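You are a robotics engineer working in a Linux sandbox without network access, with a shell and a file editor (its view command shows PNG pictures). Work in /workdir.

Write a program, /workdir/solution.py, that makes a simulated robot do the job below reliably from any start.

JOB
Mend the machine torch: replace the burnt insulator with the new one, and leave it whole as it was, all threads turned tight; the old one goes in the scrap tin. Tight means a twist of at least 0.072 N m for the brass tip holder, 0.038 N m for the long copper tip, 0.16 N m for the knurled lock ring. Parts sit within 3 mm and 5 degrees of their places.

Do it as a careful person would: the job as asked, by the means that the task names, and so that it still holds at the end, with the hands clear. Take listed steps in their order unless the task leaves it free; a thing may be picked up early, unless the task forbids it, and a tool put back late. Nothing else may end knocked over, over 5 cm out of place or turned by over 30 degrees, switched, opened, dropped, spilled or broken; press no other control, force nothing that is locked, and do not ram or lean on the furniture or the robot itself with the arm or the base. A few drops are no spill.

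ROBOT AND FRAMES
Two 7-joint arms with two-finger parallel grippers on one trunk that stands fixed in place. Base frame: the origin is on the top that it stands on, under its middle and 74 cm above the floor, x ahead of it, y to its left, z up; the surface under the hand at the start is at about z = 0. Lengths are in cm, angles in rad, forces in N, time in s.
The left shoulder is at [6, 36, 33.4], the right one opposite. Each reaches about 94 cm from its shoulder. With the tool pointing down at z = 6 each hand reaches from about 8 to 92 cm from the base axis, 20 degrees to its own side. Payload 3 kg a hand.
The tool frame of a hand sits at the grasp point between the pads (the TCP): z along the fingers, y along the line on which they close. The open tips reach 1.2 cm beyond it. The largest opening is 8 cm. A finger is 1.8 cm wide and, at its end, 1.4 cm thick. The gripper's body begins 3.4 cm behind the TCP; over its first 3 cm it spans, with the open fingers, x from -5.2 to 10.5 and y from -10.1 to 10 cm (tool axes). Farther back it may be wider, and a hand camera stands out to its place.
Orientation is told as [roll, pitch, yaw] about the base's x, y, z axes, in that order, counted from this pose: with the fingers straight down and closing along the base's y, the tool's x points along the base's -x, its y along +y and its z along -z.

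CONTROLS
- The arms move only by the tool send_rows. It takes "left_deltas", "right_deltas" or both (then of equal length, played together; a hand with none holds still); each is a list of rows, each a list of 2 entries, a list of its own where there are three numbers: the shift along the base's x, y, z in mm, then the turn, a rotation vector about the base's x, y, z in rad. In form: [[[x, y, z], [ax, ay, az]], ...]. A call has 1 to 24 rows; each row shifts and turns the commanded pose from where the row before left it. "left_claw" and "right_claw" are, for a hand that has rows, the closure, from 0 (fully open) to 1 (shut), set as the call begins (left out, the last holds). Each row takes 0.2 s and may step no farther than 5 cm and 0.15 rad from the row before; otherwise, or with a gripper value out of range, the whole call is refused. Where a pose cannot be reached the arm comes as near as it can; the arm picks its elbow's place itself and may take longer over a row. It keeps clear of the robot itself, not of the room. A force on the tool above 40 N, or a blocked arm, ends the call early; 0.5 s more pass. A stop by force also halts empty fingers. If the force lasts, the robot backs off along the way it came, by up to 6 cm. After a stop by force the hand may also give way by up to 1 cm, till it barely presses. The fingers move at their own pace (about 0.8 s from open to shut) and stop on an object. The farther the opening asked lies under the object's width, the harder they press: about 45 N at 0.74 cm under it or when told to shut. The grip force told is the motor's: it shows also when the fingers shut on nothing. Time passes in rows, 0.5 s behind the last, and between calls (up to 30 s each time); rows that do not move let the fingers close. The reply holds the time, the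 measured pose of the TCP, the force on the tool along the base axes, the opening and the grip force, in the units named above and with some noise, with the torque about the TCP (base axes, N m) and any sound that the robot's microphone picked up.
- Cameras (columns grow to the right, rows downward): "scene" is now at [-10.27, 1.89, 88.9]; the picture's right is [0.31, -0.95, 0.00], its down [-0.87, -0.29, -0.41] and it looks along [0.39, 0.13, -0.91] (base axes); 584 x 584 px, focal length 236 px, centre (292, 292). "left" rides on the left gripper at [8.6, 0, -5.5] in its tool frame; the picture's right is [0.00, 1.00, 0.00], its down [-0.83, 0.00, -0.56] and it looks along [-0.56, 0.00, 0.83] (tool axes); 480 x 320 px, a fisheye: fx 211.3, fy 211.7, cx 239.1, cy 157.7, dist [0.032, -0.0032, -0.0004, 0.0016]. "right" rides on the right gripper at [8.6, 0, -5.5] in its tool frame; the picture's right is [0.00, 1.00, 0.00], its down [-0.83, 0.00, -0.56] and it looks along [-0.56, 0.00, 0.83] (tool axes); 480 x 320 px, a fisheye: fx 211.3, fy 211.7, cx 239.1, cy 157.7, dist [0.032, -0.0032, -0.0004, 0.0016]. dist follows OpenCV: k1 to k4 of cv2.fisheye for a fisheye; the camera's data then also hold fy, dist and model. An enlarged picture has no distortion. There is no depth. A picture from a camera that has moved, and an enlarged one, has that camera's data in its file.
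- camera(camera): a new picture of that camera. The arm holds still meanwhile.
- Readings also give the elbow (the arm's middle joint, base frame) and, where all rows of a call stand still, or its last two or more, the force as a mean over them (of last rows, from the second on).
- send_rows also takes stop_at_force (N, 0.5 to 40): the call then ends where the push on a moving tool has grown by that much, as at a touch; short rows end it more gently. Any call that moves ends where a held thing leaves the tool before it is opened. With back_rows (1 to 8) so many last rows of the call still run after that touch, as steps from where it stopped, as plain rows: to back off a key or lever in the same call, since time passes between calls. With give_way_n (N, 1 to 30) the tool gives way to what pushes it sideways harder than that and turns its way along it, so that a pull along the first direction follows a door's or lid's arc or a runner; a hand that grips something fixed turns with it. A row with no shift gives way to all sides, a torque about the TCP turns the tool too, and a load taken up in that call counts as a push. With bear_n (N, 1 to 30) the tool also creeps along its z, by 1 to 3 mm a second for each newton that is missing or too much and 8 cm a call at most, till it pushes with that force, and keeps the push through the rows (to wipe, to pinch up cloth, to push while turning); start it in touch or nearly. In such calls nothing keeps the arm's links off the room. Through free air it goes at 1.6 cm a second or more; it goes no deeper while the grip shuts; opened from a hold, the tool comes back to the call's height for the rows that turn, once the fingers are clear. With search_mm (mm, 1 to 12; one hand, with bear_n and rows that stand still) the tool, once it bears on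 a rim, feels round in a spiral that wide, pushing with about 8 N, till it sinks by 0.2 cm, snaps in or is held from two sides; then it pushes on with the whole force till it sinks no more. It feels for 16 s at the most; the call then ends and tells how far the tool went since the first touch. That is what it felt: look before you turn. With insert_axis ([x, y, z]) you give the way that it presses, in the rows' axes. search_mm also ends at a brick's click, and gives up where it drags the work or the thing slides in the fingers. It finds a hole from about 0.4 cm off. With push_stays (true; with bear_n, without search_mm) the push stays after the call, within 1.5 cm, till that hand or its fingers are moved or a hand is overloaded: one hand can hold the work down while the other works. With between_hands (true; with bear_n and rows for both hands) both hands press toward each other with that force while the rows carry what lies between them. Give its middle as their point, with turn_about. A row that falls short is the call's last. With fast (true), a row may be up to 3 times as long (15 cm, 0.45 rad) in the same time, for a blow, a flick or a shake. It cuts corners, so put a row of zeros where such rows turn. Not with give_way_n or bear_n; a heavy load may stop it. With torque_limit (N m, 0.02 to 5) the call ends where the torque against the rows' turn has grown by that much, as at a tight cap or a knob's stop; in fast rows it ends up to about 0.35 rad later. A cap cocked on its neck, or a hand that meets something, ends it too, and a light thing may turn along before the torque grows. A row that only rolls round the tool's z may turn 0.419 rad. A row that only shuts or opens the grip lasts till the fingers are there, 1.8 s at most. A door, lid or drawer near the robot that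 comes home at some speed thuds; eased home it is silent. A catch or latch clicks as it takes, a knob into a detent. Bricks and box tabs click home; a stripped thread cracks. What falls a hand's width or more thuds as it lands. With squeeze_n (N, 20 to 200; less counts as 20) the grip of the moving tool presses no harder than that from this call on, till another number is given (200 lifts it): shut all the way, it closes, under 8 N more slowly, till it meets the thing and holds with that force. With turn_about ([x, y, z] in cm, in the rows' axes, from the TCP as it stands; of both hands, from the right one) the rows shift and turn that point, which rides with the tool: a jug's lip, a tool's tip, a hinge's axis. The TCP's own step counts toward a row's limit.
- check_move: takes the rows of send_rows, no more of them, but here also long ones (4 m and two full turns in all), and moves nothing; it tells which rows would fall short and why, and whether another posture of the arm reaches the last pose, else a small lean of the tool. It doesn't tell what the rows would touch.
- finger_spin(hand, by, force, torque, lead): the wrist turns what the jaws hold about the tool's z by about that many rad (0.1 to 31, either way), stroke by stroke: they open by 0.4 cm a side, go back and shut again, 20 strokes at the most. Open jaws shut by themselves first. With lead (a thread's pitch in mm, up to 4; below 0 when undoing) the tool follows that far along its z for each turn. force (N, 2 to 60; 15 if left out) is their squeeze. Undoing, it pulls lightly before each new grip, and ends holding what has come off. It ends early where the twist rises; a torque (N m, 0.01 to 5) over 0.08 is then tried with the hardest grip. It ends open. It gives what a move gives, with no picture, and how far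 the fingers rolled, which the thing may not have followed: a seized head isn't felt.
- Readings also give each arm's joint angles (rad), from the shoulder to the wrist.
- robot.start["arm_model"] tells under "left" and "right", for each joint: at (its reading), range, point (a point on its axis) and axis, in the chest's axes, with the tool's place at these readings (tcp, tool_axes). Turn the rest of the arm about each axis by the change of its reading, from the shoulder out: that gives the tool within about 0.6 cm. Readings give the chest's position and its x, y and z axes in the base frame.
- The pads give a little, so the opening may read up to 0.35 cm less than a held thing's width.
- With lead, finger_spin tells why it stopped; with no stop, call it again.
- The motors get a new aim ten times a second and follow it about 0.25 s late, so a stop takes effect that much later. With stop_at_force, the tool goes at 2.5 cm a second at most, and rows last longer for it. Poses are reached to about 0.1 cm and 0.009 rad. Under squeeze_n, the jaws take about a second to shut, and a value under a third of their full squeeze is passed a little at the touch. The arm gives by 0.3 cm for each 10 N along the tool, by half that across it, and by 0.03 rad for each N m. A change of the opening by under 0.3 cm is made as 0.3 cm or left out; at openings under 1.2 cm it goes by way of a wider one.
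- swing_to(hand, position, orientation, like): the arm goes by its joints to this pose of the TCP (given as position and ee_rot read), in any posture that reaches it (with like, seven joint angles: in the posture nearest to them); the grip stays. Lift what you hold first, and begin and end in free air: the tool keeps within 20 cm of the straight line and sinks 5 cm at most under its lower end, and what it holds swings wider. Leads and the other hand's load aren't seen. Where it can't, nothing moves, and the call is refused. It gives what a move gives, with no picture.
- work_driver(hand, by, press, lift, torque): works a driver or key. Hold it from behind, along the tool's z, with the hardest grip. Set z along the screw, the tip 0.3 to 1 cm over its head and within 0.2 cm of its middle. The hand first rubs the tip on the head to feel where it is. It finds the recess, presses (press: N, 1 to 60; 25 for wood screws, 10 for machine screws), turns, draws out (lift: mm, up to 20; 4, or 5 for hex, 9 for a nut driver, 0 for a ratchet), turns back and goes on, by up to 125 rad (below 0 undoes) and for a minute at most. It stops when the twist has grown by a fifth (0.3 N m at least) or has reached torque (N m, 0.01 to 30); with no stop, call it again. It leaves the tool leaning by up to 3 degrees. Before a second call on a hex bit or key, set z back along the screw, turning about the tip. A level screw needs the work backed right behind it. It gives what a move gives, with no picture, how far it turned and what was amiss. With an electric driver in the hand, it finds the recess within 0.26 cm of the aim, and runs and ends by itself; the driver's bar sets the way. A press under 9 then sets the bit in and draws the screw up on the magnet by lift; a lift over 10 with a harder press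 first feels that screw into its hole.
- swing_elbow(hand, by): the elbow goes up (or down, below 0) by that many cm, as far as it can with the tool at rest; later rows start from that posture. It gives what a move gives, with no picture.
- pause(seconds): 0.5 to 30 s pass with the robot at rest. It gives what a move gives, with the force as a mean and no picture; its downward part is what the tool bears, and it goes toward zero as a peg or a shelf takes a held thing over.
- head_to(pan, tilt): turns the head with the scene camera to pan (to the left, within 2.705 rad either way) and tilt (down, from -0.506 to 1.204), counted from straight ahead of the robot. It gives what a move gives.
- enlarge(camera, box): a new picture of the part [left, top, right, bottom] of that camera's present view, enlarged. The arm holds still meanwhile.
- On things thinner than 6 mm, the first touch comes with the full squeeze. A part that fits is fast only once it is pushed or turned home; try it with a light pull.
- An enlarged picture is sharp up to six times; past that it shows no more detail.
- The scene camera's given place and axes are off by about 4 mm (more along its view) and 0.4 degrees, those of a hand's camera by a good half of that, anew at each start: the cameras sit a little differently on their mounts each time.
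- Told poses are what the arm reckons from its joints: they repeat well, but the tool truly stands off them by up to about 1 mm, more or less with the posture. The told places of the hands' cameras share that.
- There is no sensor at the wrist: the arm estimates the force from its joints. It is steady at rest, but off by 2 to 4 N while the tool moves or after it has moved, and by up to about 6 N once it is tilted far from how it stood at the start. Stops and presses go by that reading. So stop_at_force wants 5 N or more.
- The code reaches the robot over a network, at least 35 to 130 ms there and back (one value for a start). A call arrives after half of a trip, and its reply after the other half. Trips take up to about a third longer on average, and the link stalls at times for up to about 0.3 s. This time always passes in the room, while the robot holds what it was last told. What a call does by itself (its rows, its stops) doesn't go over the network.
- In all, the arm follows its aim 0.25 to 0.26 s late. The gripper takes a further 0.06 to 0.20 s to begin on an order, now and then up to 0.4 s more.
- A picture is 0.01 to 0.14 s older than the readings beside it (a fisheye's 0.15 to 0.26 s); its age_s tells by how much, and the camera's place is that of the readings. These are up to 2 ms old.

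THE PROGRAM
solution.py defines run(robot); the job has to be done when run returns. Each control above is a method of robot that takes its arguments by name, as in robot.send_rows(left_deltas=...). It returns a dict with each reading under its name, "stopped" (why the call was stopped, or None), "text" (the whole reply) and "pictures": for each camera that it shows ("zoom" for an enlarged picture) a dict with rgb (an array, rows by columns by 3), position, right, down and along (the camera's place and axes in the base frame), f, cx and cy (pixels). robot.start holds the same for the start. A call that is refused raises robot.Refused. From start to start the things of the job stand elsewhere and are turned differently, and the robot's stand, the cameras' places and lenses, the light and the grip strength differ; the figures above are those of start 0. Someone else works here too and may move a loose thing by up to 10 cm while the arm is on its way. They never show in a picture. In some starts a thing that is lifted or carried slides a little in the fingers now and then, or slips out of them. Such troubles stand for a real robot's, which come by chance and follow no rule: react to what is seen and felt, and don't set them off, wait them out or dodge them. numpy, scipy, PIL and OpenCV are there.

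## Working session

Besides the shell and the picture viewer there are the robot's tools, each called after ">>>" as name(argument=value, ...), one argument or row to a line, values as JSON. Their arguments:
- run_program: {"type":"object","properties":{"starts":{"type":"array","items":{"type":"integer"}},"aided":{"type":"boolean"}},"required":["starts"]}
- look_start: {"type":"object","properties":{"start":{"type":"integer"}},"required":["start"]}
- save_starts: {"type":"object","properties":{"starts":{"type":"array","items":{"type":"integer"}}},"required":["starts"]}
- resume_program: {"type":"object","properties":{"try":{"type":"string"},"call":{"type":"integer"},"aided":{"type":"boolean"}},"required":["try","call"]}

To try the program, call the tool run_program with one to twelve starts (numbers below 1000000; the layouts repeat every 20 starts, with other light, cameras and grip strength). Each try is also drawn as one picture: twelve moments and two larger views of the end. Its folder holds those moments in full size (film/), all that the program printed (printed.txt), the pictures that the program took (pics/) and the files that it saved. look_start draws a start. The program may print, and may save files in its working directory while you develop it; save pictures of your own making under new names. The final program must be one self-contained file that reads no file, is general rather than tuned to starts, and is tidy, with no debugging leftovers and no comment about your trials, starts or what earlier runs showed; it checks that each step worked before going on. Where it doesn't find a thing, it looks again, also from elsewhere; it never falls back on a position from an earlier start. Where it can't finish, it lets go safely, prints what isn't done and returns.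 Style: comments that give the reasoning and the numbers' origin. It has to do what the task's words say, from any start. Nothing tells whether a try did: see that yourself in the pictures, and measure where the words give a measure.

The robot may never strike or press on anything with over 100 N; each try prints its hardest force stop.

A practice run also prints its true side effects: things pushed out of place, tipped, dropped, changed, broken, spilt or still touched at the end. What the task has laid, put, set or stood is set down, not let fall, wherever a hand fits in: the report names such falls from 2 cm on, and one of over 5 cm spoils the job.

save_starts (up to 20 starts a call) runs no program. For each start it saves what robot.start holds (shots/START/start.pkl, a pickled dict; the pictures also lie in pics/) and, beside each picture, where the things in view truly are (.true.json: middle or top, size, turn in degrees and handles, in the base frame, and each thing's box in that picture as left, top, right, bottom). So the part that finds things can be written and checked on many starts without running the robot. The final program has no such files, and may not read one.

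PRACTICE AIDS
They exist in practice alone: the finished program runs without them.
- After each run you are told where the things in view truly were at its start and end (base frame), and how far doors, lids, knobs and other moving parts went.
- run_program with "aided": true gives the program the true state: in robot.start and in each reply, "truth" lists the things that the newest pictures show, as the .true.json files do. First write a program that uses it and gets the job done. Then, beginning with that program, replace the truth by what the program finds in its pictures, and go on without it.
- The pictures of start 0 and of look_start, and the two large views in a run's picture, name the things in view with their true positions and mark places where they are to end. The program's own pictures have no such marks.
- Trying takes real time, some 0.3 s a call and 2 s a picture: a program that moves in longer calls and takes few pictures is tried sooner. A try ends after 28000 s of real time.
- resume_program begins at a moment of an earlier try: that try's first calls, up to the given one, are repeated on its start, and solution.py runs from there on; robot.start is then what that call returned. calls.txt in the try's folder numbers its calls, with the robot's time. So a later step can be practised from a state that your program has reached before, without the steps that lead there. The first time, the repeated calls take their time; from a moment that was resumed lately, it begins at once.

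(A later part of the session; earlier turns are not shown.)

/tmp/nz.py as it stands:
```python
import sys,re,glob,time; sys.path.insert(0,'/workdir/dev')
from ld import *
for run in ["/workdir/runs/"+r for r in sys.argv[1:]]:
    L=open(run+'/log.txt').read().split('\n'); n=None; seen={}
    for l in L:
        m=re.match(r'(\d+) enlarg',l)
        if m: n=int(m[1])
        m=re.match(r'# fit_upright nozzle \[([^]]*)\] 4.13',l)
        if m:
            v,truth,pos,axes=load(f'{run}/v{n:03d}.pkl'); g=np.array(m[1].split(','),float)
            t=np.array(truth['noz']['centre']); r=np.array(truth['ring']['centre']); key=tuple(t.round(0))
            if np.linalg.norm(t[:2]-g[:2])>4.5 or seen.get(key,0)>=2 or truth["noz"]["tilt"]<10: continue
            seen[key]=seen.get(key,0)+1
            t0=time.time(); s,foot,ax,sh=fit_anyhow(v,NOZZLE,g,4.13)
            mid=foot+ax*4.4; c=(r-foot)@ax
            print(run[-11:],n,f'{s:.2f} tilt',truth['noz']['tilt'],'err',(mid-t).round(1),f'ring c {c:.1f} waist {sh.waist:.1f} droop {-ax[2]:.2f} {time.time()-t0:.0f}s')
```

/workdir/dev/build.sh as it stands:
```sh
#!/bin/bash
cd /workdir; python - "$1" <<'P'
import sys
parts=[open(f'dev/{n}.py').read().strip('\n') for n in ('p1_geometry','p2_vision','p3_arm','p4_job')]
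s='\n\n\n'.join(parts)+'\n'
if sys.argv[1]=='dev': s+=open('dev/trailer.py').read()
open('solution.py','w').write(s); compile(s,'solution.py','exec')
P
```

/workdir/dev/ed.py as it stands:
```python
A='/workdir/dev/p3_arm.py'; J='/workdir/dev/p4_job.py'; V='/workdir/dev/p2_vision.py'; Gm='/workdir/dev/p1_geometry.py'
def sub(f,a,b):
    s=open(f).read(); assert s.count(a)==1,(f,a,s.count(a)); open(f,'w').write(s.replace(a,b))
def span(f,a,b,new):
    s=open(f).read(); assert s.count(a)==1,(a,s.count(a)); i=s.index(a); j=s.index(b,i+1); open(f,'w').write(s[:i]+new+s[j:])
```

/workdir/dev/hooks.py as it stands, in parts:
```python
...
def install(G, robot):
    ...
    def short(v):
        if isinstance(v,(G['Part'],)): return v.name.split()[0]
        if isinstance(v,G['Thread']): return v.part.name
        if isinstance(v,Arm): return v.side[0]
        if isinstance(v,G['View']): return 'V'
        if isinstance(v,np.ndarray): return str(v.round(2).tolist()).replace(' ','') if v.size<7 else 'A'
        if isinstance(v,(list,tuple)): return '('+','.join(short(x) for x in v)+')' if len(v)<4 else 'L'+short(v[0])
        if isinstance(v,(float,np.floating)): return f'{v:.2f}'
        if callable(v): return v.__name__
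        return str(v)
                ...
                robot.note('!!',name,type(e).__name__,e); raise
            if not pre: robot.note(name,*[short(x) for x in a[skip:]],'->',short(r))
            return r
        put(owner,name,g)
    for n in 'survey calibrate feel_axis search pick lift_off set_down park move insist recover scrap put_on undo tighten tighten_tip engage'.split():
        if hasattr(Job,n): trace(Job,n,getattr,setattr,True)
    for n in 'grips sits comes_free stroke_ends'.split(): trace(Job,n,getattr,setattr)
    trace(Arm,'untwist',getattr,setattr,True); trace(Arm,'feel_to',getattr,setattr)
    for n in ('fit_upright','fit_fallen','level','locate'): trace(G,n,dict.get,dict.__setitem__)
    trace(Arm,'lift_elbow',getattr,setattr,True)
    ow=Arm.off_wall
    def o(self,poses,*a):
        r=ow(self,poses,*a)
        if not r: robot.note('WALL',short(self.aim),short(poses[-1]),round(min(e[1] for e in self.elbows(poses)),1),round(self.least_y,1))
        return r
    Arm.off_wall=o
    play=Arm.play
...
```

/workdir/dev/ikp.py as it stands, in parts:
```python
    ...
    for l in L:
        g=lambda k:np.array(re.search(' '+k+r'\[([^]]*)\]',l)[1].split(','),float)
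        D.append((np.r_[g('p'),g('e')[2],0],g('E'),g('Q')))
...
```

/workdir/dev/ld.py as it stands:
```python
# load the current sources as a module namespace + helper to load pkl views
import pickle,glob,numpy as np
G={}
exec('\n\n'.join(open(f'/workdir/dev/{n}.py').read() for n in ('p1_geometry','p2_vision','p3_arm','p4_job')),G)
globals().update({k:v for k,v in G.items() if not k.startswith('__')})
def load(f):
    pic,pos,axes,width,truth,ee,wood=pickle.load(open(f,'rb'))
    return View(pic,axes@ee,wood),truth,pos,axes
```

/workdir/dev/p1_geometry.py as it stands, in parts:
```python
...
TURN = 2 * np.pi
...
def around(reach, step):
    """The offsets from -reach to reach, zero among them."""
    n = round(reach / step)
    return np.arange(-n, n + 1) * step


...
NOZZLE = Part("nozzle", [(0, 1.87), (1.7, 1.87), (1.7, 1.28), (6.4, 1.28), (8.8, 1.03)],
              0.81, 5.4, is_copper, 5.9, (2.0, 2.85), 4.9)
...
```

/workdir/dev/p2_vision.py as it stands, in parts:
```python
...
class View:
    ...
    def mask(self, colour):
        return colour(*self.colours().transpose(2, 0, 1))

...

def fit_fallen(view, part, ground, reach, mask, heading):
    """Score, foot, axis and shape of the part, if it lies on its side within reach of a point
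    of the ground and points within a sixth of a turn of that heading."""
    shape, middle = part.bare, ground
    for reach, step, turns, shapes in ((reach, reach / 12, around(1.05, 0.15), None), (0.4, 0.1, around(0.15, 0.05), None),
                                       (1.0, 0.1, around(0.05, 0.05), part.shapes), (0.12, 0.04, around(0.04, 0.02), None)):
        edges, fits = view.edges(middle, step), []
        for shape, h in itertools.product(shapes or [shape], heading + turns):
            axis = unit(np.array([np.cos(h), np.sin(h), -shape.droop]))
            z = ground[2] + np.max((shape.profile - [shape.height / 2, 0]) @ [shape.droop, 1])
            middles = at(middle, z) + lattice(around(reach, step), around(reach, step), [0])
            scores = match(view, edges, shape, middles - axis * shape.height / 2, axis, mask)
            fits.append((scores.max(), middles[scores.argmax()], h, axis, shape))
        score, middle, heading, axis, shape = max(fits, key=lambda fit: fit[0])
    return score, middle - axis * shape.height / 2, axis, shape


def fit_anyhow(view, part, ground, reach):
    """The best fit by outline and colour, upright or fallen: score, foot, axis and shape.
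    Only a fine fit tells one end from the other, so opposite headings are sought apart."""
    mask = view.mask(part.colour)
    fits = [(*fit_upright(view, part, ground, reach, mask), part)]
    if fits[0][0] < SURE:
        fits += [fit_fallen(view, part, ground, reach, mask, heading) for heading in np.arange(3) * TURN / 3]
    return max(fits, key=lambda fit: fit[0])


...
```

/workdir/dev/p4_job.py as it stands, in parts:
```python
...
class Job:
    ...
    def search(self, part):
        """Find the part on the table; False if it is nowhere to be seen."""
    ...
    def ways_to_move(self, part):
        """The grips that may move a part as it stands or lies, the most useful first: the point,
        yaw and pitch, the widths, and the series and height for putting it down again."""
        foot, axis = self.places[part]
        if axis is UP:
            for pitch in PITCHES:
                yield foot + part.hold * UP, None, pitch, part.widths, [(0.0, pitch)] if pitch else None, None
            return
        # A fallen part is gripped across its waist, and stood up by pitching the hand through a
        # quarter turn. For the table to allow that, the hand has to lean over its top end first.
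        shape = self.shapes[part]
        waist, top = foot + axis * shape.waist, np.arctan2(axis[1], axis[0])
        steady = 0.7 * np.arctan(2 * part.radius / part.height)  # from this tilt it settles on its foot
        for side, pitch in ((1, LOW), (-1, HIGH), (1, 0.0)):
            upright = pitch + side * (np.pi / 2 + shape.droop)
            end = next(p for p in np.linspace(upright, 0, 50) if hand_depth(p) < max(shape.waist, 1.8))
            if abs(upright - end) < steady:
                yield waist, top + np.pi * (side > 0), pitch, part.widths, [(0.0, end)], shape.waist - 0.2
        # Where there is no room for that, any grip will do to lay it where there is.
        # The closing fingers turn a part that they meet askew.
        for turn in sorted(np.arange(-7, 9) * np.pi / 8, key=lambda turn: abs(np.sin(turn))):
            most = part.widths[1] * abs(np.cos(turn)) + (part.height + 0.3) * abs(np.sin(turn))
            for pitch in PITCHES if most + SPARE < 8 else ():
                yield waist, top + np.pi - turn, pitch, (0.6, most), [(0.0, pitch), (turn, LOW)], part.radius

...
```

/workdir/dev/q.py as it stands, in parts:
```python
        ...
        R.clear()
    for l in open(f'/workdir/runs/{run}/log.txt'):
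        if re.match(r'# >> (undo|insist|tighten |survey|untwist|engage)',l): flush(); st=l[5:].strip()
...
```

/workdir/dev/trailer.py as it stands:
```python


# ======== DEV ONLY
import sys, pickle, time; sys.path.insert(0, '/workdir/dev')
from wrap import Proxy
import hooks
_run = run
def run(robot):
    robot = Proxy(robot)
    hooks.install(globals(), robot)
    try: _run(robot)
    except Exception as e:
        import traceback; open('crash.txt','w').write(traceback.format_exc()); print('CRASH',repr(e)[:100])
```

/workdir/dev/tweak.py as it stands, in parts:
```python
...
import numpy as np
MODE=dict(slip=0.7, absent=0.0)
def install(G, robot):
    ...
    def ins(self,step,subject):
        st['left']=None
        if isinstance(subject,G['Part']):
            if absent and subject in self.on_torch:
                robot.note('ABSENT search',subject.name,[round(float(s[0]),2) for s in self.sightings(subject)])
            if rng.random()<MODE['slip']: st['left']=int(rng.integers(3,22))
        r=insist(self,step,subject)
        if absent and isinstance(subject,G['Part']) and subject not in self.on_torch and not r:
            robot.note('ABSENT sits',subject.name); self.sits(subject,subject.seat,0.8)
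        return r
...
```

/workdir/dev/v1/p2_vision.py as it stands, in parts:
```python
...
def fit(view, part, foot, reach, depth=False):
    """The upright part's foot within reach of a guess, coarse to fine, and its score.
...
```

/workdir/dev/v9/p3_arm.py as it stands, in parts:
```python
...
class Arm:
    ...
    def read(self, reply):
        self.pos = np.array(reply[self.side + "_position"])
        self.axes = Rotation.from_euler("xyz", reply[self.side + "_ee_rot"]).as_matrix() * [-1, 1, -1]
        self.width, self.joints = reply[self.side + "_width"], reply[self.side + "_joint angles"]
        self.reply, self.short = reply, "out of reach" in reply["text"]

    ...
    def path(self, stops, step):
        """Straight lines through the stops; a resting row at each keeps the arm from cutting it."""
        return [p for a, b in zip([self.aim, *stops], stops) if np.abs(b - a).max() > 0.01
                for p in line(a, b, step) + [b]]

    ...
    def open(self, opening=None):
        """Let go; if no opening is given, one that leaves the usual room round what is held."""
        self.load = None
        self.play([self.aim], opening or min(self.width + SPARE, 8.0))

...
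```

```bash
cd /workdir && cat > /tmp/dbg.py <<'E'
import sys,re,glob,time; sys.path.insert(0,'/workdir/dev')
import ld
from ld import *
src=open('/workdir/dev/p2_vision.py').read()
i=src.index('def fit_fallen'); j=src.index('def fit_anyhow')
f=src[i:j].replace("key=lambda fit: fit[0])\n","key=lambda fit: fit[0]); print(f'| {score:.2f} h{heading:.2f} d{(middle-T)[:2].round(1)} w{shape.waist:.1f}',end=' ')\n")
exec(f,ld.G)
for run,n in [('042_start19',190),('042_start26',269),('042_start26',270),('038_start54',641),('038_start54',747)]:
    L=open(f'/workdir/runs/{run}/log.txt').read().split('\n')
    i=next(i for i,l in enumerate(L) if l.startswith(f'{n} enlarg'))
    g=np.array(re.search(r'\[([^]]*)\]',L[i+1])[1].split(','),float)
    v,truth,pos,axes=load(f'/workdir/runs/{run}/v{n:03d}.pkl'); ld.G['T']=np.array(truth['noz']['centre']); print(run,n,g,truth['noz']['centre'],truth['ring']['centre'])
    for h in np.arange(3)*TURN/3: ld.G['fit_fallen'](v,NOZZLE,g,4.13,v.mask(NOZZLE.colour),h); print()
E
python /tmp/dbg.py
```

```text
042_start19 190 [16.8  2.   0. ] [15.3, -0.7, 1.7] [15.3, -0.8, 1.9]
| 0.09 h1.05 d[-0.6 -0.1] w4.4 | 0.11 h1.00 d[-0.3 -0.4] w4.4 | 0.05 h1.05 d[-0.7  0.1] w4.4 | 0.05 h1.09 d[-0.6  0.1] w4.4 
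| 0.19 h1.34 d[ 0.1 -0.4] w4.4 | 0.26 h1.39 d[ 0.2 -0.6] w4.4 | 0.36 h1.44 d[ 0.1 -0.5] w2.5 | 0.39 h1.42 d[ 0.2 -0.5] w2.5 
| 0.23 h4.34 d[ 0.8 -0.4] w4.4 | 0.26 h4.39 d[ 0.5 -0.4] w4.4 | 0.25 h4.44 d[ 0.4 -0.4] w6.8 | 0.38 h4.48 d[ 0.3 -0.3] w6.8 
042_start26 269 [28.4 -2.4  0. ] [28.2, -4.6, 1.9] [28.3, -4.4, 1.9]
| 0.39 h1.05 d[ 0.2 -0.2] w4.4 | 0.47 h1.10 d[ 0.1 -0.1] w4.4 | 0.46 h1.10 d[ 0.1 -0.1] w2.5 | 0.49 h1.08 d[ 0.1 -0.1] w2.5 
| 0.38 h1.19 d[ 0.2 -0.2] w4.4 | 0.49 h1.09 d[ 0.1 -0.1] w4.4 | 0.47 h1.09 d[ 0.1 -0.1] w2.5 | 0.47 h1.09 d[-0.  -0.1] w2.5 
| 0.25 h4.34 d[ 0.5 -0.2] w4.4 | 0.29 h4.24 d[0.2 0.2] w4.4 | 0.34 h4.19 d[0.1 0.2] w6.8 | 0.37 h4.21 d[0.2 0.2] w6.8 
042_start26 270 [25.6 -7.2  1. ] [28.2, -4.6, 1.9] [28.3, -4.4, 1.9]
| 0.41 h1.05 d[-0.2 -0.2] w4.4 | 0.49 h1.10 d[-0.2 -0.1] w4.4 | 0.44 h1.10 d[-0.4 -0.2] w2.5 | 0.45 h1.08 d[-0.4 -0.2] w2.5 
| 0.40 h1.04 d[-0.2 -0.2] w4.4 | 0.50 h1.09 d[-0.2 -0.1] w4.4 | 0.45 h1.09 d[-0.4 -0.2] w2.5 | 0.45 h1.09 d[-0.4 -0.2] w2.5 
| 0.30 h4.19 d[-0.2  0.2] w4.4 | 0.30 h4.24 d[-0.1 -0. ] w4.4 | 0.39 h4.24 d[-0.4 -0. ] w6.5 | 0.40 h4.22 d[-0.3 -0.1] w6.5 
038_start54 641 [30.   5.6  0. ] [31.4, 6.2, 1.5] [28.7, 6.1, 1.9]
| 0.24 h0.15 d[2.  0.1] w4.4 | 0.12 h0.15 d[ 2.3 -0. ] w4.4 | 0.16 h0.10 d[1.3 0.1] w4.4 | 0.18 h0.10 d[ 1.2 -0. ] w4.4 
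| 0.36 h3.14 d[-0.4 -0.3] w4.4 | 0.32 h3.14 d[ 0.  -0.1] w4.4 | 0.43 h3.14 d[-0.1 -0.2] w4.4 | 0.43 h3.14 d[-0.1 -0.1] w4.4 
| 0.36 h3.29 d[-0.4 -0.6] w4.4 | 0.29 h3.24 d[ 0.  -0.4] w4.4 | 0.35 h3.19 d[-0.2 -0.1] w4.4 | 0.35 h3.17 d[-0.2 -0.1] w4.4 
038_start54 747 [ 25.6 -21.2   0. ] [29.7, -21.1, 1.6] [31.9, -19.9, 1.9]
| 0.24 h0.60 d[-0.7 -0.1] w4.4 | 0.18 h0.50 d[-0.7 -0.3] w4.4 | 0.36 h0.50 d[-0.2  0.1] w4.4 | 0.37 h0.46 d[-0.2  0.1] w4.4 
| 0.13 h3.14 d[ 0.  -1.1] w4.4 | 0.08 h3.14 d[-0.1 -1.1] w4.4 | 0.08 h3.14 d[ 0.3 -0.1] w4.4 | 0.07 h3.16 d[ 0.3 -0.1] w4.4 
| 0.20 h3.44 d[-1.  -0.4] w4.4 | 0.16 h3.59 d[-0.8 -0.2] w4.4 | 0.38 h3.64 d[0.1 0.1] w4.4 | 0.39 h3.68 d[0.1 0.1] w4.4 
```

```bash
cd /workdir && python - <<'E'
import sys; sys.path.insert(0,'dev')
from ed import *
span(V,'    shape, middle = part.bare, ground','        edges, fits =','''    shape, middle = part.bare, ground
    stages = [(reach, reach / 12, around(1.05, 0.15), None), (0.4, 0.1, around(0.15, 0.05), None),
              (1.4, 0.14, 0, part.shapes), (0.3, 0.06, around(0.15, 0.025), None), (0.2, 0.04, 0, part.shapes)]
    for reach, step, turns, shapes in stages:
''')
sub(V,'heading + turns):','np.ravel(heading + turns)):')
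E
export OMP_NUM_THREADS=1 OPENBLAS_NUM_THREADS=1; (timeout 560 python -u /tmp/nz.py 042_start19 042_start25 042_start26 042_start33 > /tmp/o1 2>&1 & timeout 560 python -u /tmp/nz.py 038_start53 038_start54 > /tmp/o2 2>&1; wait); cat /tmp/o1 /tmp/o2 | cut -c9-
```

```text
t19 190 0.58 tilt 87 err [ 0.1 -0.3  0.2] ring c 4.2 waist 6.8 droop -0.05 8s
t19 191 0.58 tilt 87 err [ 0.1 -0.3  0.2] ring c 4.3 waist 6.8 droop -0.05 7s
t25 177 0.54 tilt 87 err [0.4 0.  0.2] ring c 5.5 waist 3.0 droop -0.05 7s
t25 178 0.55 tilt 87 err [ 0.4 -0.   0.2] ring c 5.5 waist 3.0 droop -0.05 7s
t26 269 0.47 tilt 97 err [ 0.  -0.1 -0. ] ring c 4.7 waist 2.5 droop -0.05 6s
t26 270 0.44 tilt 97 err [-0.3 -0.2  1. ] ring c 4.9 waist 2.5 droop -0.05 7s
t26 1078 0.41 tilt 97 err [-0.1 -0.   0.1] ring c 3.8 waist 5.8 droop 0.12 8s
t26 1079 0.40 tilt 97 err [-0.1 -0.   0.1] ring c 3.8 waist 5.8 droop 0.12 8s
t26 1348 0.33 tilt 86 err [-0.3 -0.4  0.2] ring c 4.4 waist 6.5 droop -0.05 8s
t26 1349 0.34 tilt 86 err [-0.2 -0.4  0.2] ring c 4.4 waist 6.5 droop -0.05 8s
t33 158 0.59 tilt 96 err [0.  0.1 0.1] ring c 1.2 waist 4.4 droop 0.12 8s
t33 159 0.61 tilt 96 err [0.  0.1 0.1] ring c 1.2 waist 4.4 droop 0.12 8s
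t33 516 0.56 tilt 96 err [0.  0.  0.1] ring c 1.3 waist 4.4 droop 0.12 8s
t33 517 0.58 tilt 96 err [ 0.1 -0.   0.1] ring c 1.4 waist 4.4 droop 0.12 8s
t53 153 0.66 tilt 96 err [ 0.2 -0.1  0.1] ring c 1.5 waist 4.4 droop 0.12 8s
t53 154 0.65 tilt 96 err [ 0.2 -0.1  0.1] ring c 1.5 waist 4.4 droop 0.12 7s
t53 620 0.65 tilt 96 err [ 0.1 -0.   0.1] ring c 1.2 waist 4.4 droop 0.12 8s
t53 621 0.66 tilt 96 err [ 0.1 -0.1  0.1] ring c 1.3 waist 4.4 droop 0.12 7s
t53 690 0.57 tilt 96 err [0.1 0.1 0.1] ring c 0.9 waist 4.4 droop 0.12 7s
t53 691 0.58 tilt 96 err [0.1 0.1 0.1] ring c 0.9 waist 4.4 droop 0.12 7s
t53 800 0.78 tilt 95 err [ 0.  -0.1  0.1] ring c 0.3 waist 4.4 droop 0.12 7s
t53 801 0.77 tilt 95 err [ 0.  -0.1  0.1] ring c 0.4 waist 4.4 droop 0.12 8s
t53 889 0.66 tilt 95 err [0.1 0.1 0.2] ring c 0.2 waist 4.4 droop 0.12 8s
t53 890 0.66 tilt 95 err [0.  0.1 0.2] ring c 0.2 waist 4.4 droop 0.12 8s
t54 546 0.72 tilt 95 err [ 0.1 -0.1  0.1] ring c 0.3 waist 4.4 droop 0.12 8s
t54 547 0.72 tilt 95 err [ 0.2 -0.1  0.1] ring c 0.3 waist 4.4 droop 0.12 8s
t54 640 0.51 tilt 97 err [ 0.  -0.1  0.1] ring c 1.6 waist 4.4 droop 0.12 8s
t54 641 0.43 tilt 97 err [-0.  -0.1  0.3] ring c 7.1 waist 4.4 droop -0.05 8s
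t54 747 0.40 tilt 97 err [0.1 0.2 0.1] ring c 2.1 waist 4.4 droop 0.12 8s
t54 748 0.41 tilt 97 err [0.1 0.2 0.1] ring c 2.1 waist 4.4 droop 0.12 8s
```

```bash
cd /workdir && sed -i "s/if rng.random()<MODE\['slip'\]:/if rng.random()<(MODE['nozzle'] if subject.name=='nozzle' else MODE['slip']):/; s/MODE=dict(slip=0.7, absent=0.0)/MODE=dict(slip=0.0, nozzle=1.0, absent=0.0)/" dev/tweak.py && cp dev/tweak.py dev/tweak_slips.py && sed -i "s/for n in ('fit_upright','fit_fallen','level','locate')/for n in ('fit_upright','fit_anyhow','level','locate')/; s/if isinstance(v,(G\['Part'\],)): return v.name.split()\[0\]/if isinstance(v,(G['Part'],)): return v.name.split()[0]+('' if v.colour or v.seat else f'@{v.waist:.1f}')/; s/if len(v)<4 else/if len(v)<5 else/" dev/hooks.py && dev/build.sh dev
```

```text
(no output)
```

>>> run_program(
  starts=[19],
  aided=true,
)

```text
start 19: the program ran to its end; ended at 2237 s after 1023 calls; force stops 0; side effects: none; picture: runs/043_start19/film.png
truly, at the start (base frame, cm): new insulator middle [29.6, -14.7, 0.5], turned -78.0 degrees; long copper nozzle middle [27.0, 3.0, 9.8], turned -90.0 degrees; long copper tip middle [27.0, 3.0, 12.5], turned -90.0 degrees; knurled lock ring middle [27.0, 3.0, 5.4], turned -90.0 degrees; scrap tin top [29.7, 19.4, 0.4], turned -85.0 degrees; torch leaflet middle [50.2, 14.6, 13.3], turned -85.0 degrees
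truly, at the end (base frame, cm): new insulator middle [27.0, 3.0, 7.5], turned -174.0 degrees; gas diffuser middle [27.0, 3.0, 8.8], turned 178.0 degrees; long copper nozzle middle [16.7, -0.1, 1.6], turned -175.0 degrees; brass tip holder middle [27.0, 3.0, 10.7], turned 172.0 degrees; long copper tip middle [27.0, 3.0, 12.5], turned 172.0 degrees; knurled lock ring middle [16.9, 1.9, 1.9], turned 170.0 degrees; burnt insulator middle [29.6, 19.6, 0.9], turned -112.0 degrees; scrap tin top [29.7, 19.4, 0.4], turned -85.0 degrees; mug middle [61.0, 51.0, 4.8], turned 50.0 degrees; torch leaflet middle [50.2, 14.6, 13.3], turned -85.0 degrees
Stopped, as the left hand cannot get at the nozzle. Not done: fit the nozzle, tighten the lock ring, clear the hands.
```

```bash
cd /workdir && cat > dev/tr.py <<'E'
import re,sys
# tr.py RUN KEYS [from] [n]: story of a run from the first slip on
L=open(f'/workdir/runs/{sys.argv[1]}/log.txt').read().split('\n')
keys=sys.argv[2]; a=int(sys.argv[3]) if len(sys.argv)>3 else 0; N=int(sys.argv[4]) if len(sys.argv)>4 else 50
on=a>0;n=0;last=None;pend=None
for i,l in enumerate(L):
    if i<a: continue
    if l.startswith('# SLIP') or 'left the tool' in l: on=True
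    if not on: continue
    m=re.findall(rf'(?:{keys})\[[^]]*\] y-?\d+ t\d+',l)
    o=None
    if l.startswith(('# SLIP','# !! ','# >> pick','# >> set_down','# >> search','# >> move')): o=l[:120]
    elif l.startswith('# fit_anyhow') and float(re.search(r'-> \(([-\d.]+)',l)[1])>.45: o='# fit '+l.split('->')[1]
    elif m and not l.startswith('#'): pend=l.split()[0]+' '+' '.join(m)
    if o and (not o.startswith('# !!') or o.split()[3:]!=last):
        if pend: print('   ',pend); pend=None
        last=o.split()[3:]; print(i,o); n+=1
    if n>N: break
E
python dev/tr.py 043_start19 'noz|ring' 0 45
```

```text
208 # SLIP nozzle [26.1  1.8 27.  -1.3 -0. ]
    169 noz[16.7,-0.1,1.6] y-175 t97 ring[16.9,1.9,1.9] y170 t91
211 # !! set_down Setback the nozzle has slipped out of the fingers
231 # >> search nozzle
261 # fit  (0.53,[16.93,3.86,2.24],[-0.02,-0.99,-0.12],nozzle@4.5)
264 # fit  (0.52,[16.98,3.87,2.24],[-0.02,-0.99,-0.12],nozzle@4.5)
267 # fit  (0.53,[16.89,3.87,2.24],[0.0,-0.99,-0.12],nozzle@4.5)
314 # fit  (0.48,[17.34,4.47,2.24],[-0.05,-0.99,-0.12],nozzle@4.5)
317 # fit  (0.49,[17.15,4.51,2.24],[-0.02,-0.99,-0.12],nozzle@4.5)
405 # >> set_down l [22.0,-12.0,1.5,-1.9,0.0]
425 # >> set_down l [38.0,-15.0,1.45,-2.32,0.0]
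454 # >> set_down l [34.0,-9.0,1.4,-0.88,0.0]
465 # >> pick r burnt ([34.0,-9.0,1.4,1.16,0.0])
483 # >> set_down r [29.48,19.48,1.8,0.64,0.0]
502 # >> pick l new L[29.56,-14.79,1.4,-1.14,0.0]
533 # >> pick l gas L[38.0,-15.0,1.45,-2.32,0.0]
568 # >> pick l tip L[22.0,-12.0,1.5,-1.9,0.0]
681 # >> move nozzle l
1138 # !! put_on Setback the left hand cannot get at the nozzle
1156 # >> search nozzle
1182 # fit  (0.52,[16.88,3.82,2.24],[0.0,-0.99,-0.12],nozzle@4.5)
1185 # fit  (0.55,[16.89,3.87,2.24],[0.0,-0.99,-0.12],nozzle@4.5)
1188 # fit  (0.51,[16.89,3.88,2.24],[0.0,-0.99,-0.12],nozzle@4.5)
1233 # fit  (0.47,[17.2,4.49,2.24],[-0.02,-0.99,-0.12],nozzle@4.5)
1236 # fit  (0.48,[17.33,4.4,2.24],[-0.05,-0.99,-0.12],nozzle@4.5)
1254 # >> move nozzle l
1711 # !! put_on Setback the left hand cannot get at the nozzle
1730 # >> search nozzle
1754 # fit  (0.55,[16.87,3.83,2.24],[0.0,-0.99,-0.12],nozzle@4.5)
1757 # fit  (0.56,[16.89,3.88,2.24],[0.0,-0.99,-0.12],nozzle@4.5)
1760 # fit  (0.52,[17.0,3.9,2.24],[-0.02,-0.99,-0.12],nozzle@4.5)
1809 # fit  (0.48,[17.16,4.49,2.24],[-0.02,-0.99,-0.12],nozzle@4.5)
1812 # fit  (0.48,[17.36,4.38,2.24],[-0.05,-0.99,-0.12],nozzle@4.5)
1834 # >> move nozzle l
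2291 # !! put_on Setback the left hand cannot get at the nozzle
2312 # >> search nozzle
2344 # fit  (0.54,[16.89,3.84,2.24],[0.0,-0.99,-0.12],nozzle@4.5)
2347 # fit  (0.55,[16.89,3.85,2.24],[0.0,-0.99,-0.12],nozzle@4.5)
2350 # fit  (0.55,[16.87,3.84,2.24],[0.0,-0.99,-0.12],nozzle@4.5)
2395 # fit  (0.49,[17.19,4.49,2.24],[-0.02,-0.99,-0.12],nozzle@4.5)
2398 # fit  (0.48,[17.33,4.38,2.24],[-0.05,-0.99,-0.12],nozzle@4.5)
2416 # >> move nozzle l
2873 # !! put_on Setback the left hand cannot get at the nozzle
2892 # >> search nozzle
2922 # fit  (0.52,[16.85,3.88,2.24],[0.0,-0.99,-0.12],nozzle@4.5)
2925 # fit  (0.55,[16.91,3.87,2.24],[0.0,-0.99,-0.12],nozzle@4.5)
2928 # fit  (0.54,[17.0,3.86,2.24],[-0.02,-0.99,-0.12],nozzle@4.5)
```

```bash
cd /workdir && python - <<'E'
import sys; sys.path.insert(0,'dev')
from ed import *
sub(J,'''        # The closing fingers turn a part that they meet askew.
''','''        # The closing fingers turn a part that they meet askew, by its ends or, 1.8 wide, by its wall.
''')
sub(J,'''            most = part.widths[1] * abs(np.cos(turn)) + (part.height + 0.3) * abs(np.sin(turn))
''','''            c, s, wide = abs(np.cos(turn)), abs(np.sin(turn)), part.widths[1]
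            most = min(wide * c + (part.height + 0.3) * s, (wide + 1.8 * s) / max(c, 0.01))
''')
E
dev/build.sh dev
```

```text
(no output)
```

>>> run_program(
  starts=[19,25,26,22,20,21,23,24,27,28],
  aided=true,
)

```text
start 19: the program ran to its end; ended at 1577 s after 851 calls; force stops 0; side effects: none; picture: runs/044_start19/film.png
truly, at the start (base frame, cm): new insulator middle [29.6, -14.7, 0.5], turned -78.0 degrees; long copper nozzle middle [27.0, 3.0, 9.8], turned -90.0 degrees; long copper tip middle [27.0, 3.0, 12.5], turned -90.0 degrees; knurled lock ring middle [27.0, 3.0, 5.4], turned -90.0 degrees; scrap tin top [29.7, 19.4, 0.4], turned -85.0 degrees; torch leaflet middle [50.2, 14.6, 13.3], turned -85.0 degrees
truly, at the end (base frame, cm): gas diffuser middle [27.0, 3.0, 8.8], turned 175.0 degrees; long copper nozzle middle [27.0, 3.0, 9.8], turned 10.0 degrees; brass tip holder middle [27.0, 3.0, 10.7], turned 172.0 degrees; long copper tip middle [27.0, 3.0, 12.5], turned 172.0 degrees; knurled lock ring middle [27.0, 3.0, 5.4], turned 8.0 degrees; burnt insulator middle [29.7, 19.7, 0.9], turned 126.0 degrees; scrap tin top [29.7, 19.4, 0.4], turned -85.0 degrees; mug middle [61.0, 51.0, 4.8], turned 50.0 degrees; torch leaflet middle [50.2, 14.6, 13.3], turned -85.0 degrees
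The torch is mended and tight, and the burnt insulator is in the tin.

start 25: the program ran to its end; ended at 1372 s after 833 calls; force stops 0; side effects: none; picture: runs/044_start25/film.png
truly, at the start (base frame, cm): new insulator middle [31.3, -17.6, 0.5], turned 144.0 degrees; long copper nozzle middle [27.0, -7.0, 9.8], turned -90.0 degrees; knurled lock ring middle [27.0, -7.0, 5.4], turned -90.0 degrees; torch leaflet middle [53.9, -4.4, 13.3], turned -77.0 degrees; mug middle [61.0, 41.0, 4.8], turned 50.0 degrees
truly, at the end (base frame, cm): gas diffuser middle [27.0, -7.0, 8.8], turned 179.0 degrees; long copper nozzle middle [27.0, -7.0, 9.8], turned -170.0 degrees; brass tip holder middle [27.0, -7.0, 10.7], turned 166.0 degrees; knurled lock ring middle [27.0, -7.0, 5.4], turned -166.0 degrees; burnt insulator middle [18.5, 18.5, 0.9], turned -76.0 degrees; scrap tin top [18.3, 18.1, 0.4], turned -86.0 degrees; mug middle [61.0, 41.0, 4.8], turned 50.0 degrees
The torch is mended and tight, and the burnt insulator is in the tin.

start 26: the program ran to its end; ended at 1597 s after 905 calls; force stops 0; side effects: none; picture: runs/044_start26/film.png
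truly, at the start (base frame, cm): new insulator middle [32.1, -21.9, 0.5], turned -70.0 degrees; long copper nozzle middle [27.0, -12.0, 9.8], turned -90.0 degrees; long copper tip middle [27.0, -12.0, 12.5], turned -90.0 degrees; knurled lock ring middle [27.0, -12.0, 5.4], turned -90.0 degrees; scrap tin top [22.7, 15.4, 0.4], turned -107.0 degrees; torch leaflet middle [57.3, -9.0, 13.3], turned -94.0 degrees
truly, at the end (base frame, cm): gas diffuser middle [27.0, -12.0, 8.8], turned -178.0 degrees; long copper nozzle middle [27.0, -12.0, 9.8], turned 119.0 degrees; brass tip holder middle [27.0, -12.0, 10.7], turned 43.0 degrees; long copper tip middle [27.0, -12.0, 12.5], turned 43.0 degrees; knurled lock ring middle [27.0, -12.0, 5.4], turned 154.0 degrees; burnt insulator middle [22.8, 15.8, 0.9], turned 9.0 degrees; scrap tin top [22.7, 15.4, 0.4], turned -107.0 degrees; mug middle [61.0, 36.0, 4.8], turned 50.0 degrees; torch leaflet middle [57.3, -9.0, 13.3], turned -94.0 degrees
The torch is mended and tight, and the burnt insulator is in the tin.

start 22: the program ran to its end; ended at 1351 s after 668 calls; force stops 0; side effects: none; picture: runs/044_start22/film.png
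truly, at the start (base frame, cm): new insulator middle [11.0, -12.4, 0.5], turned 93.0 degrees; long copper nozzle middle [27.0, -7.0, 9.8], turned -90.0 degrees; knurled lock ring middle [27.0, -7.0, 5.4], turned -90.0 degrees; scrap tin top [31.2, 7.7, 0.4], turned -104.0 degrees; mug middle [61.0, 41.0, 4.8], turned 50.0 degrees; torch leaflet middle [55.0, -14.9, 13.3], turned -79.0 degrees
truly, at the end (base frame, cm): gas diffuser middle [27.0, -7.0, 8.8], turned -179.0 degrees; long copper nozzle middle [27.0, -7.0, 9.8], turned -98.0 degrees; brass tip holder middle [27.0, -7.0, 10.7], turned 166.0 degrees; long copper tip middle [27.0, -7.0, 12.5], turned 165.0 degrees; knurled lock ring middle [27.0, -7.0, 5.4], turned -100.0 degrees; burnt insulator middle [31.3, 7.5, 0.9], turned -75.0 degrees; scrap tin top [31.2, 7.7, 0.4], turned -104.0 degrees; mug middle [61.0, 41.0, 4.8], turned 50.0 degrees; torch leaflet middle [55.0, -14.9, 13.3], turned -79.0 degrees
The torch is mended and tight, and the burnt insulator is in the tin.

start 20: the program ran to its end; ended at 1098 s after 561 calls; force stops 0; side effects: none; picture: runs/044_start20/film.png
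truly, at the start (base frame, cm): new insulator middle [19.9, -12.7, 0.5], turned 115.0 degrees; long copper nozzle middle [32.0, -2.0, 9.8], turned -90.0 degrees; long copper tip middle [32.0, -2.0, 12.5], turned -90.0 degrees; knurled lock ring middle [32.0, -2.0, 5.4], turned -90.0 degrees; scrap tin top [37.6, 26.0, 0.4], turned -59.0 degrees; torch leaflet middle [52.7, -10.3, 13.3], turned -73.0 degrees; scrap tin middle [37.6, 26.0, 1.5], turned -59.0 degrees; mug middle [66.0, 46.0, 4.8], turned 50.0 degrees
truly, at the end (base frame, cm): long copper nozzle middle [32.0, -2.0, 9.8], turned -169.0 degrees; brass tip holder middle [32.0, -2.0, 10.7], turned 174.0 degrees; long copper tip middle [32.0, -2.0, 12.5], turned 174.0 degrees; knurled lock ring middle [32.0, -2.0, 5.4], turned -26.0 degrees; burnt insulator middle [37.6, 25.6, 0.9], turned -37.0 degrees; scrap tin top [37.6, 26.0, 0.4], turned -59.0 degrees; mug middle [66.0, 46.0, 4.8], turned 50.0 degrees; torch leaflet middle [52.7, -10.3, 13.3], turned -73.0 degrees; scrap tin middle [37.6, 26.0, 1.5], turned -59.0 degrees
The torch is mended and tight, and the burnt insulator is in the tin.

start 21: the program ran to its end; ended at 1866 s after 974 calls; force stops 0; side effects: none; picture: runs/044_start21/film.png
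truly, at the start (base frame, cm): new insulator middle [40.5, -11.5, 0.5], turned 62.0 degrees; long copper nozzle middle [32.0, -12.0, 9.8], turned -90.0 degrees; long copper tip middle [32.0, -12.0, 12.5], turned -90.0 degrees; knurled lock ring middle [32.0, -12.0, 5.4], turned -90.0 degrees; scrap tin top [44.1, 7.7, 0.4], turned -56.0 degrees; torch leaflet middle [56.8, -24.0, 13.3], turned -96.0 degrees; mug middle [66.0, 36.0, 4.8], turned 50.0 degrees
truly, at the end (base frame, cm): new insulator middle [32.0, -12.0, 7.5], turned 129.0 degrees; gas diffuser middle [32.0, -12.0, 8.8], turned 178.0 degrees; long copper nozzle middle [18.2, -10.7, 4.4], turned -89.0 degrees; brass tip holder middle [32.0, -12.0, 10.7], turned 167.0 degrees; long copper tip middle [32.0, -12.0, 12.5], turned 167.0 degrees; knurled lock ring middle [40.3, 1.8, 2.0], turned -77.0 degrees; burnt insulator middle [44.0, 7.4, 0.9], turned -29.0 degrees; scrap tin top [44.2, 7.7, 0.4], turned -56.0 degrees; torch leaflet middle [56.8, -24.0, 13.3], turned -96.0 degrees; mug middle [66.0, 36.0, 4.8], turned 50.0 degrees
Stopped, as the nozzle does not go down onto its seat. Not done: fit the nozzle, tighten the lock ring, clear the hands.

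start 23: the program ran to its end; ended at 1164 s after 584 calls; force stops 0; side effects: none; picture: runs/044_start23/film.png
truly, at the start (base frame, cm): new insulator middle [37.3, -1.1, 0.5], turned 19.0 degrees; long copper nozzle middle [32.0, -12.0, 9.8], turned -90.0 degrees; long copper tip middle [32.0, -12.0, 12.5], turned -90.0 degrees; knurled lock ring middle [32.0, -12.0, 5.4], turned -90.0 degrees; scrap tin top [25.8, 12.4, 0.4], turned -96.0 degrees; torch leaflet middle [56.1, -7.7, 13.3], turned -100.0 degrees; mug middle [66.0, 36.0, 4.8], turned 50.0 degrees; scrap tin middle [25.8, 12.4, 1.5], turned -96.0 degrees
truly, at the end (base frame, cm): gas diffuser middle [32.0, -12.0, 8.8], turned 179.0 degrees; long copper nozzle middle [32.0, -12.0, 9.8], turned 119.0 degrees; brass tip holder middle [32.0, -12.0, 10.7], turned 168.0 degrees; long copper tip middle [32.0, -12.0, 12.5], turned 168.0 degrees; knurled lock ring middle [32.0, -12.0, 5.4], turned 119.0 degrees; burnt insulator middle [26.0, 12.8, 0.9], turned 110.0 degrees; scrap tin top [25.8, 12.4, 0.4], turned -96.0 degrees; mug middle [66.0, 36.0, 4.8], turned 50.0 degrees
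The torch is mended and tight, and the burnt insulator is in the tin.

start 24: the program ran to its end; ended at 1083 s after 550 calls; force stops 0; side effects: none; picture: runs/044_start24/film.png
truly, at the start (base frame, cm): new insulator middle [16.3, 5.0, 0.5], turned 64.0 degrees; long copper nozzle middle [32.0, 8.0, 9.8], turned -90.0 degrees; long copper tip middle [32.0, 8.0, 12.5], turned -90.0 degrees; knurled lock ring middle [32.0, 8.0, 5.4], turned -90.0 degrees; scrap tin top [26.5, 26.5, 0.4], turned -70.0 degrees; torch leaflet middle [55.2, 3.8, 13.3], turned -93.0 degrees; scrap tin middle [26.5, 26.5, 1.5], turned -70.0 degrees
truly, at the end (base frame, cm): new insulator middle [32.0, 8.0, 7.5], turned -120.0 degrees; long copper nozzle middle [32.0, 8.0, 9.8], turned -180.0 degrees; long copper tip middle [32.0, 8.0, 12.5], turned 27.0 degrees; knurled lock ring middle [32.0, 8.0, 5.4], turned 179.0 degrees; burnt insulator middle [26.5, 26.7, 0.9], turned -96.0 degrees; scrap tin top [26.5, 26.5, 0.4], turned -70.0 degrees; mug middle [66.0, 56.0, 4.8], turned 50.0 degrees
The torch is mended and tight, and the burnt insulator is in the tin.

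start 27: the program ran to its end; ended at 2341 s after 1169 calls; force stops 0; side effects: none; picture: runs/044_start27/film.png
truly, at the start (base frame, cm): new insulator middle [18.2, -18.4, 0.5], turned -144.0 degrees; long copper nozzle middle [32.0, -2.0, 9.8], turned -90.0 degrees; long copper tip middle [32.0, -2.0, 12.5], turned -90.0 degrees; knurled lock ring middle [32.0, -2.0, 5.4], turned -90.0 degrees; scrap tin top [32.6, 27.9, 0.4], turned -87.0 degrees; torch leaflet middle [55.9, -0.6, 13.3], turned -91.0 degrees; scrap tin middle [32.6, 27.9, 1.5], turned -87.0 degrees
truly, at the end (base frame, cm): 
Stopped, as something is in the way of the nozzle. Not done: fit the nozzle, tighten the lock ring, clear the hands.

start 28: the program ran to its end; ended at 1541 s after 748 calls; force stops 0; side effects: none; picture: runs/044_start28/film.png
truly, at the start (base frame, cm): new insulator middle [33.6, -18.9, 0.5], turned 87.0 degrees; long copper nozzle middle [32.0, 8.0, 9.8], turned -90.0 degrees; long copper tip middle [32.0, 8.0, 12.5], turned -90.0 degrees; knurled lock ring middle [32.0, 8.0, 5.4], turned -90.0 degrees; scrap tin top [36.0, 23.0, 0.4], turned -121.0 degrees; torch leaflet middle [62.1, 13.0, 13.3], turned -102.0 degrees; mug middle [66.0, 56.0, 4.8], turned 50.0 degrees
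truly, at the end (base frame, cm): gas diffuser middle [32.0, 8.0, 8.8], turned -179.0 degrees; long copper nozzle middle [32.0, 8.0, 9.8], turned -73.0 degrees; brass tip holder middle [32.0, 8.0, 10.7], turned 26.0 degrees; long copper tip middle [32.0, 8.0, 12.5], turned 26.0 degrees; knurled lock ring middle [32.0, 8.0, 5.4], turned -2.0 degrees; burnt insulator middle [36.1, 23.2, 0.9], turned -31.0 degrees; scrap tin top [36.0, 23.0, 0.4], turned -121.0 degrees; mug middle [66.0, 56.0, 4.8], turned 50.0 degrees; torch leaflet middle [62.1, 13.0, 13.3], turned -102.0 degrees
The torch is mended and tight, and the burnt insulator is in the tin.
```

```bash
cd /workdir && mkdir -p dev/v10 && cp dev/p[1-4]*.py dev/v10/; python dev/tr.py 044_start21 'noz|ring' 0 30 | grep -v '# fit  (0.4' | cut -c1-110; echo; python dev/tr.py 044_start27 'noz|ring' 0 26 | cut -c1-110
```

```text
164 # SLIP nozzle [ 32.  -12.1  27.   -1.1   0. ]
    129 noz[17.4,-10.8,1.6] y-95 t88 ring[19.5,-10.9,1.9] y-86 t90
167 # !! set_down Setback the nozzle has slipped out of the fingers
187 # >> search nozzle
227 # fit  (0.65,[12.94,-10.5,1.59],[1.0,-0.05,0.05],nozzle@4.2)
291 # >> set_down l [32.0,2.0,1.5,-2.1,0.0]
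311 # >> set_down l [24.0,1.0,1.45,-3.58,0.0]
337 # >> set_down l [43.9,7.35,1.8,0.01,0.0]
354 # >> pick l new L[40.34,-11.78,1.4,-3.83,0.0]
386 # >> pick l gas L[24.0,1.0,1.45,-3.58,0.0]
417 # >> pick l tip L[32.0,2.0,1.5,-2.1,0.0]
530 # >> move nozzle l
537 # >> pick l nozzle ([17.18,-10.71,1.8,-3.19,0.0]) (2.00,2.85)
    398 noz[17.4,-10.7,17.4] y-94 t88 ring[19.8,-10.8,17.3] y-93 t80
551 # >> set_down l [30.0,2.0,4.18,-2.66,1.33]
    401 noz[30.4,2.1,11.1] y-101 t54 ring[31.6,2.3,11.9] y-98 t60
554 # SLIP nozzle [30.   2.  11.  -2.9  0.6]
    402 noz[36.6,0.6,1.5] y-87 t91 ring[41.3,1.5,1.9] y-57 t90
557 # !! set_down Setback the nozzle has slipped out of the fingers
581 # >> search nozzle
673 # >> move nozzle l
683 # >> pick l nozzle ([36.41,0.5,1.74,0.1,0.0]) (2.00,2.85)
    487 noz[36.5,0.6,17.3] y-85 t91 ring[40.3,1.8,2.0] y-77 t117
697 # >> set_down l [30.0,2.0,4.36,-2.66,1.37]
    495 noz[29.6,1.7,4.4] y55 t178
706 # >> search nozzle
    498 noz[29.5,1.8,4.4] y55 t180
799 # >> pick l nozzle L[29.48,1.69,5.9,-1.89,0.0]
    600 noz[32.0,-11.9,16.7] y11 t177
852 # !! put_on Setback the nozzle does not go down onto its seat
    602 noz[31.9,-11.8,25.5] y11 t177
860 # >> set_down l [18.0,-11.0,5.9,-2.5,0.0]
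    607 noz[18.3,-10.7,4.4] y-71 t180
873 # >> pick l nozzle L[18.0,-11.0,5.9,-2.5,0.0]
879 # !! pick Setback the nozzle is not where it was
898 # >> search nozzle
978 # >> pick l nozzle L[18.18,-10.68,5.9,-2.36,0.0]
    726 noz[32.0,-11.9,16.7] y-97 t178
1031 # !! put_on Setback the nozzle does not go down onto its seat
    727 noz[32.0,-11.8,25.8] y-97 t178
1039 # >> set_down l [18.0,-11.0,5.9,-2.5,0.0]

164 # SLIP nozzle [32. -2. 27. -1.  0.]
    130 noz[40.4,-8.3,1.3] y-30 t92 ring[38.4,-13.5,1.9] y170 t90
167 # !! set_down Setback the nozzle has slipped out of the fingers
189 # >> search nozzle
355 # >> set_down l [33.0,12.0,1.5,-2.17,0.0]
375 # >> set_down l [30.0,-16.0,1.45,-1.27,0.0]
401 # >> set_down l [39.0,16.0,1.4,-0.94,0.0]
412 # >> pick r burnt ([39.0,16.0,1.4,0.61,0.0])
430 # >> set_down r [32.6,28.15,1.8,0.52,0.0]
449 # >> pick l new L[18.08,-18.32,1.4,-2.92,0.0]
481 # >> pick l gas L[30.0,-16.0,1.45,-1.27,0.0]
516 # >> pick l tip L[33.0,12.0,1.5,-2.17,0.0]
629 # >> move nozzle l
720 # >> pick l nozzle ([40.47,-8.03,1.56,0.36,0.0]) (0.60,5.83)
    462 noz[40.1,-8.1,17.3] y-70 t92
734 # >> set_down l [32.0,-16.0,1.87,-4.38,0.0]
    465 noz[39.6,-8.6,17.0] y-85 t92
737 # SLIP nozzle [40.  -8.5 17.2  0.1  0. ]
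    466 noz[37.2,-16.9,1.3] y-146 t92 ring[41.7,-26.6,0.9] y-161 t0
740 # !! set_down Setback the nozzle has slipped out of the fingers
764 # >> search nozzle
854 # >> move nozzle l
864 # >> pick l nozzle ([37.42,-16.77,1.56,-4.17,0.0]) (0.60,2.85)
    552 noz[37.4,-16.8,17.3] y-148 t92
879 # >> set_down l [32.0,-16.0,1.87,-3.73,0.0]
    556 noz[32.0,-16.1,1.3] y-123 t92
886 # >> search nozzle
974 # >> move nozzle l
984 # >> pick l nozzle ([31.63,-15.35,1.74,-0.52,0.0]) (2.00,2.85)
    628 noz[32.2,-15.7,17.0] y-120 t92
1000 # >> set_down l [38.0,-15.0,4.36,-2.19,1.37]
    635 noz[37.8,-15.3,4.4] y148 t180
1008 # >> search nozzle
1051 # fit  (0.46,[43.49,-20.18,2.08],[-0.75,0.66,-0.12],nozzle@4.4)
1054 # fit  (0.46,[43.51,-20.19,2.08],[-0.75,0.66,-0.12],nozzle@4.4)
```

```bash
cd /workdir && dev/build.sh && wc solution.py && awk 'length>116{print FILENAME": "FNR": "length}' solution.py; python - <<'E'
import ast,re,collections
s=open('/workdir/solution.py').read(); t=ast.parse(s)
names=collections.Counter()
for n in ast.walk(t):
    if isinstance(n,ast.Name) and isinstance(n.ctx,ast.Load): names[n.id]+=1
    if isinstance(n,ast.Attribute) and isinstance(n.ctx,ast.Load): names[n.attr]+=1
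for n in ast.walk(t):
    if isinstance(n,(ast.FunctionDef,ast.ClassDef)) and not names[n.name]: print('unused def',n.name)
    if isinstance(n,ast.Name) and isinstance(n.ctx,ast.Store) and not names[n.id] and n.id!='_': print('unused var',n.id,n.lineno)
    if isinstance(n,ast.Attribute) and isinstance(n.ctx,ast.Store) and not names[n.attr]: print('unused attr',n.attr,n.lineno)
    if isinstance(n,ast.FunctionDef):
        used={m.id for m in ast.walk(n) if isinstance(m,ast.Name) and isinstance(m.ctx,ast.Load)}
        for a in n.args.args:
            if a.arg not in used and a.arg not in('self','_'): print('unused arg',n.name,a.arg)
        for m in ast.walk(n):
            if isinstance(m,ast.Name) and isinstance(m.ctx,ast.Store) and m.id not in used and m.id!='_': print('unused local',n.name,m.id)
E
dev/build.sh dev
```

```text
 1450  9523 71919 solution.py
solution.py: 727: 117
unused arg is_green light
unused arg is_copper light
unused arg is_brass light
unused arg is_red light
unused arg is_blue light
unused def run
unused def __init__
unused def __init__
unused def __init__
unused def __init__
unused def __init__
```

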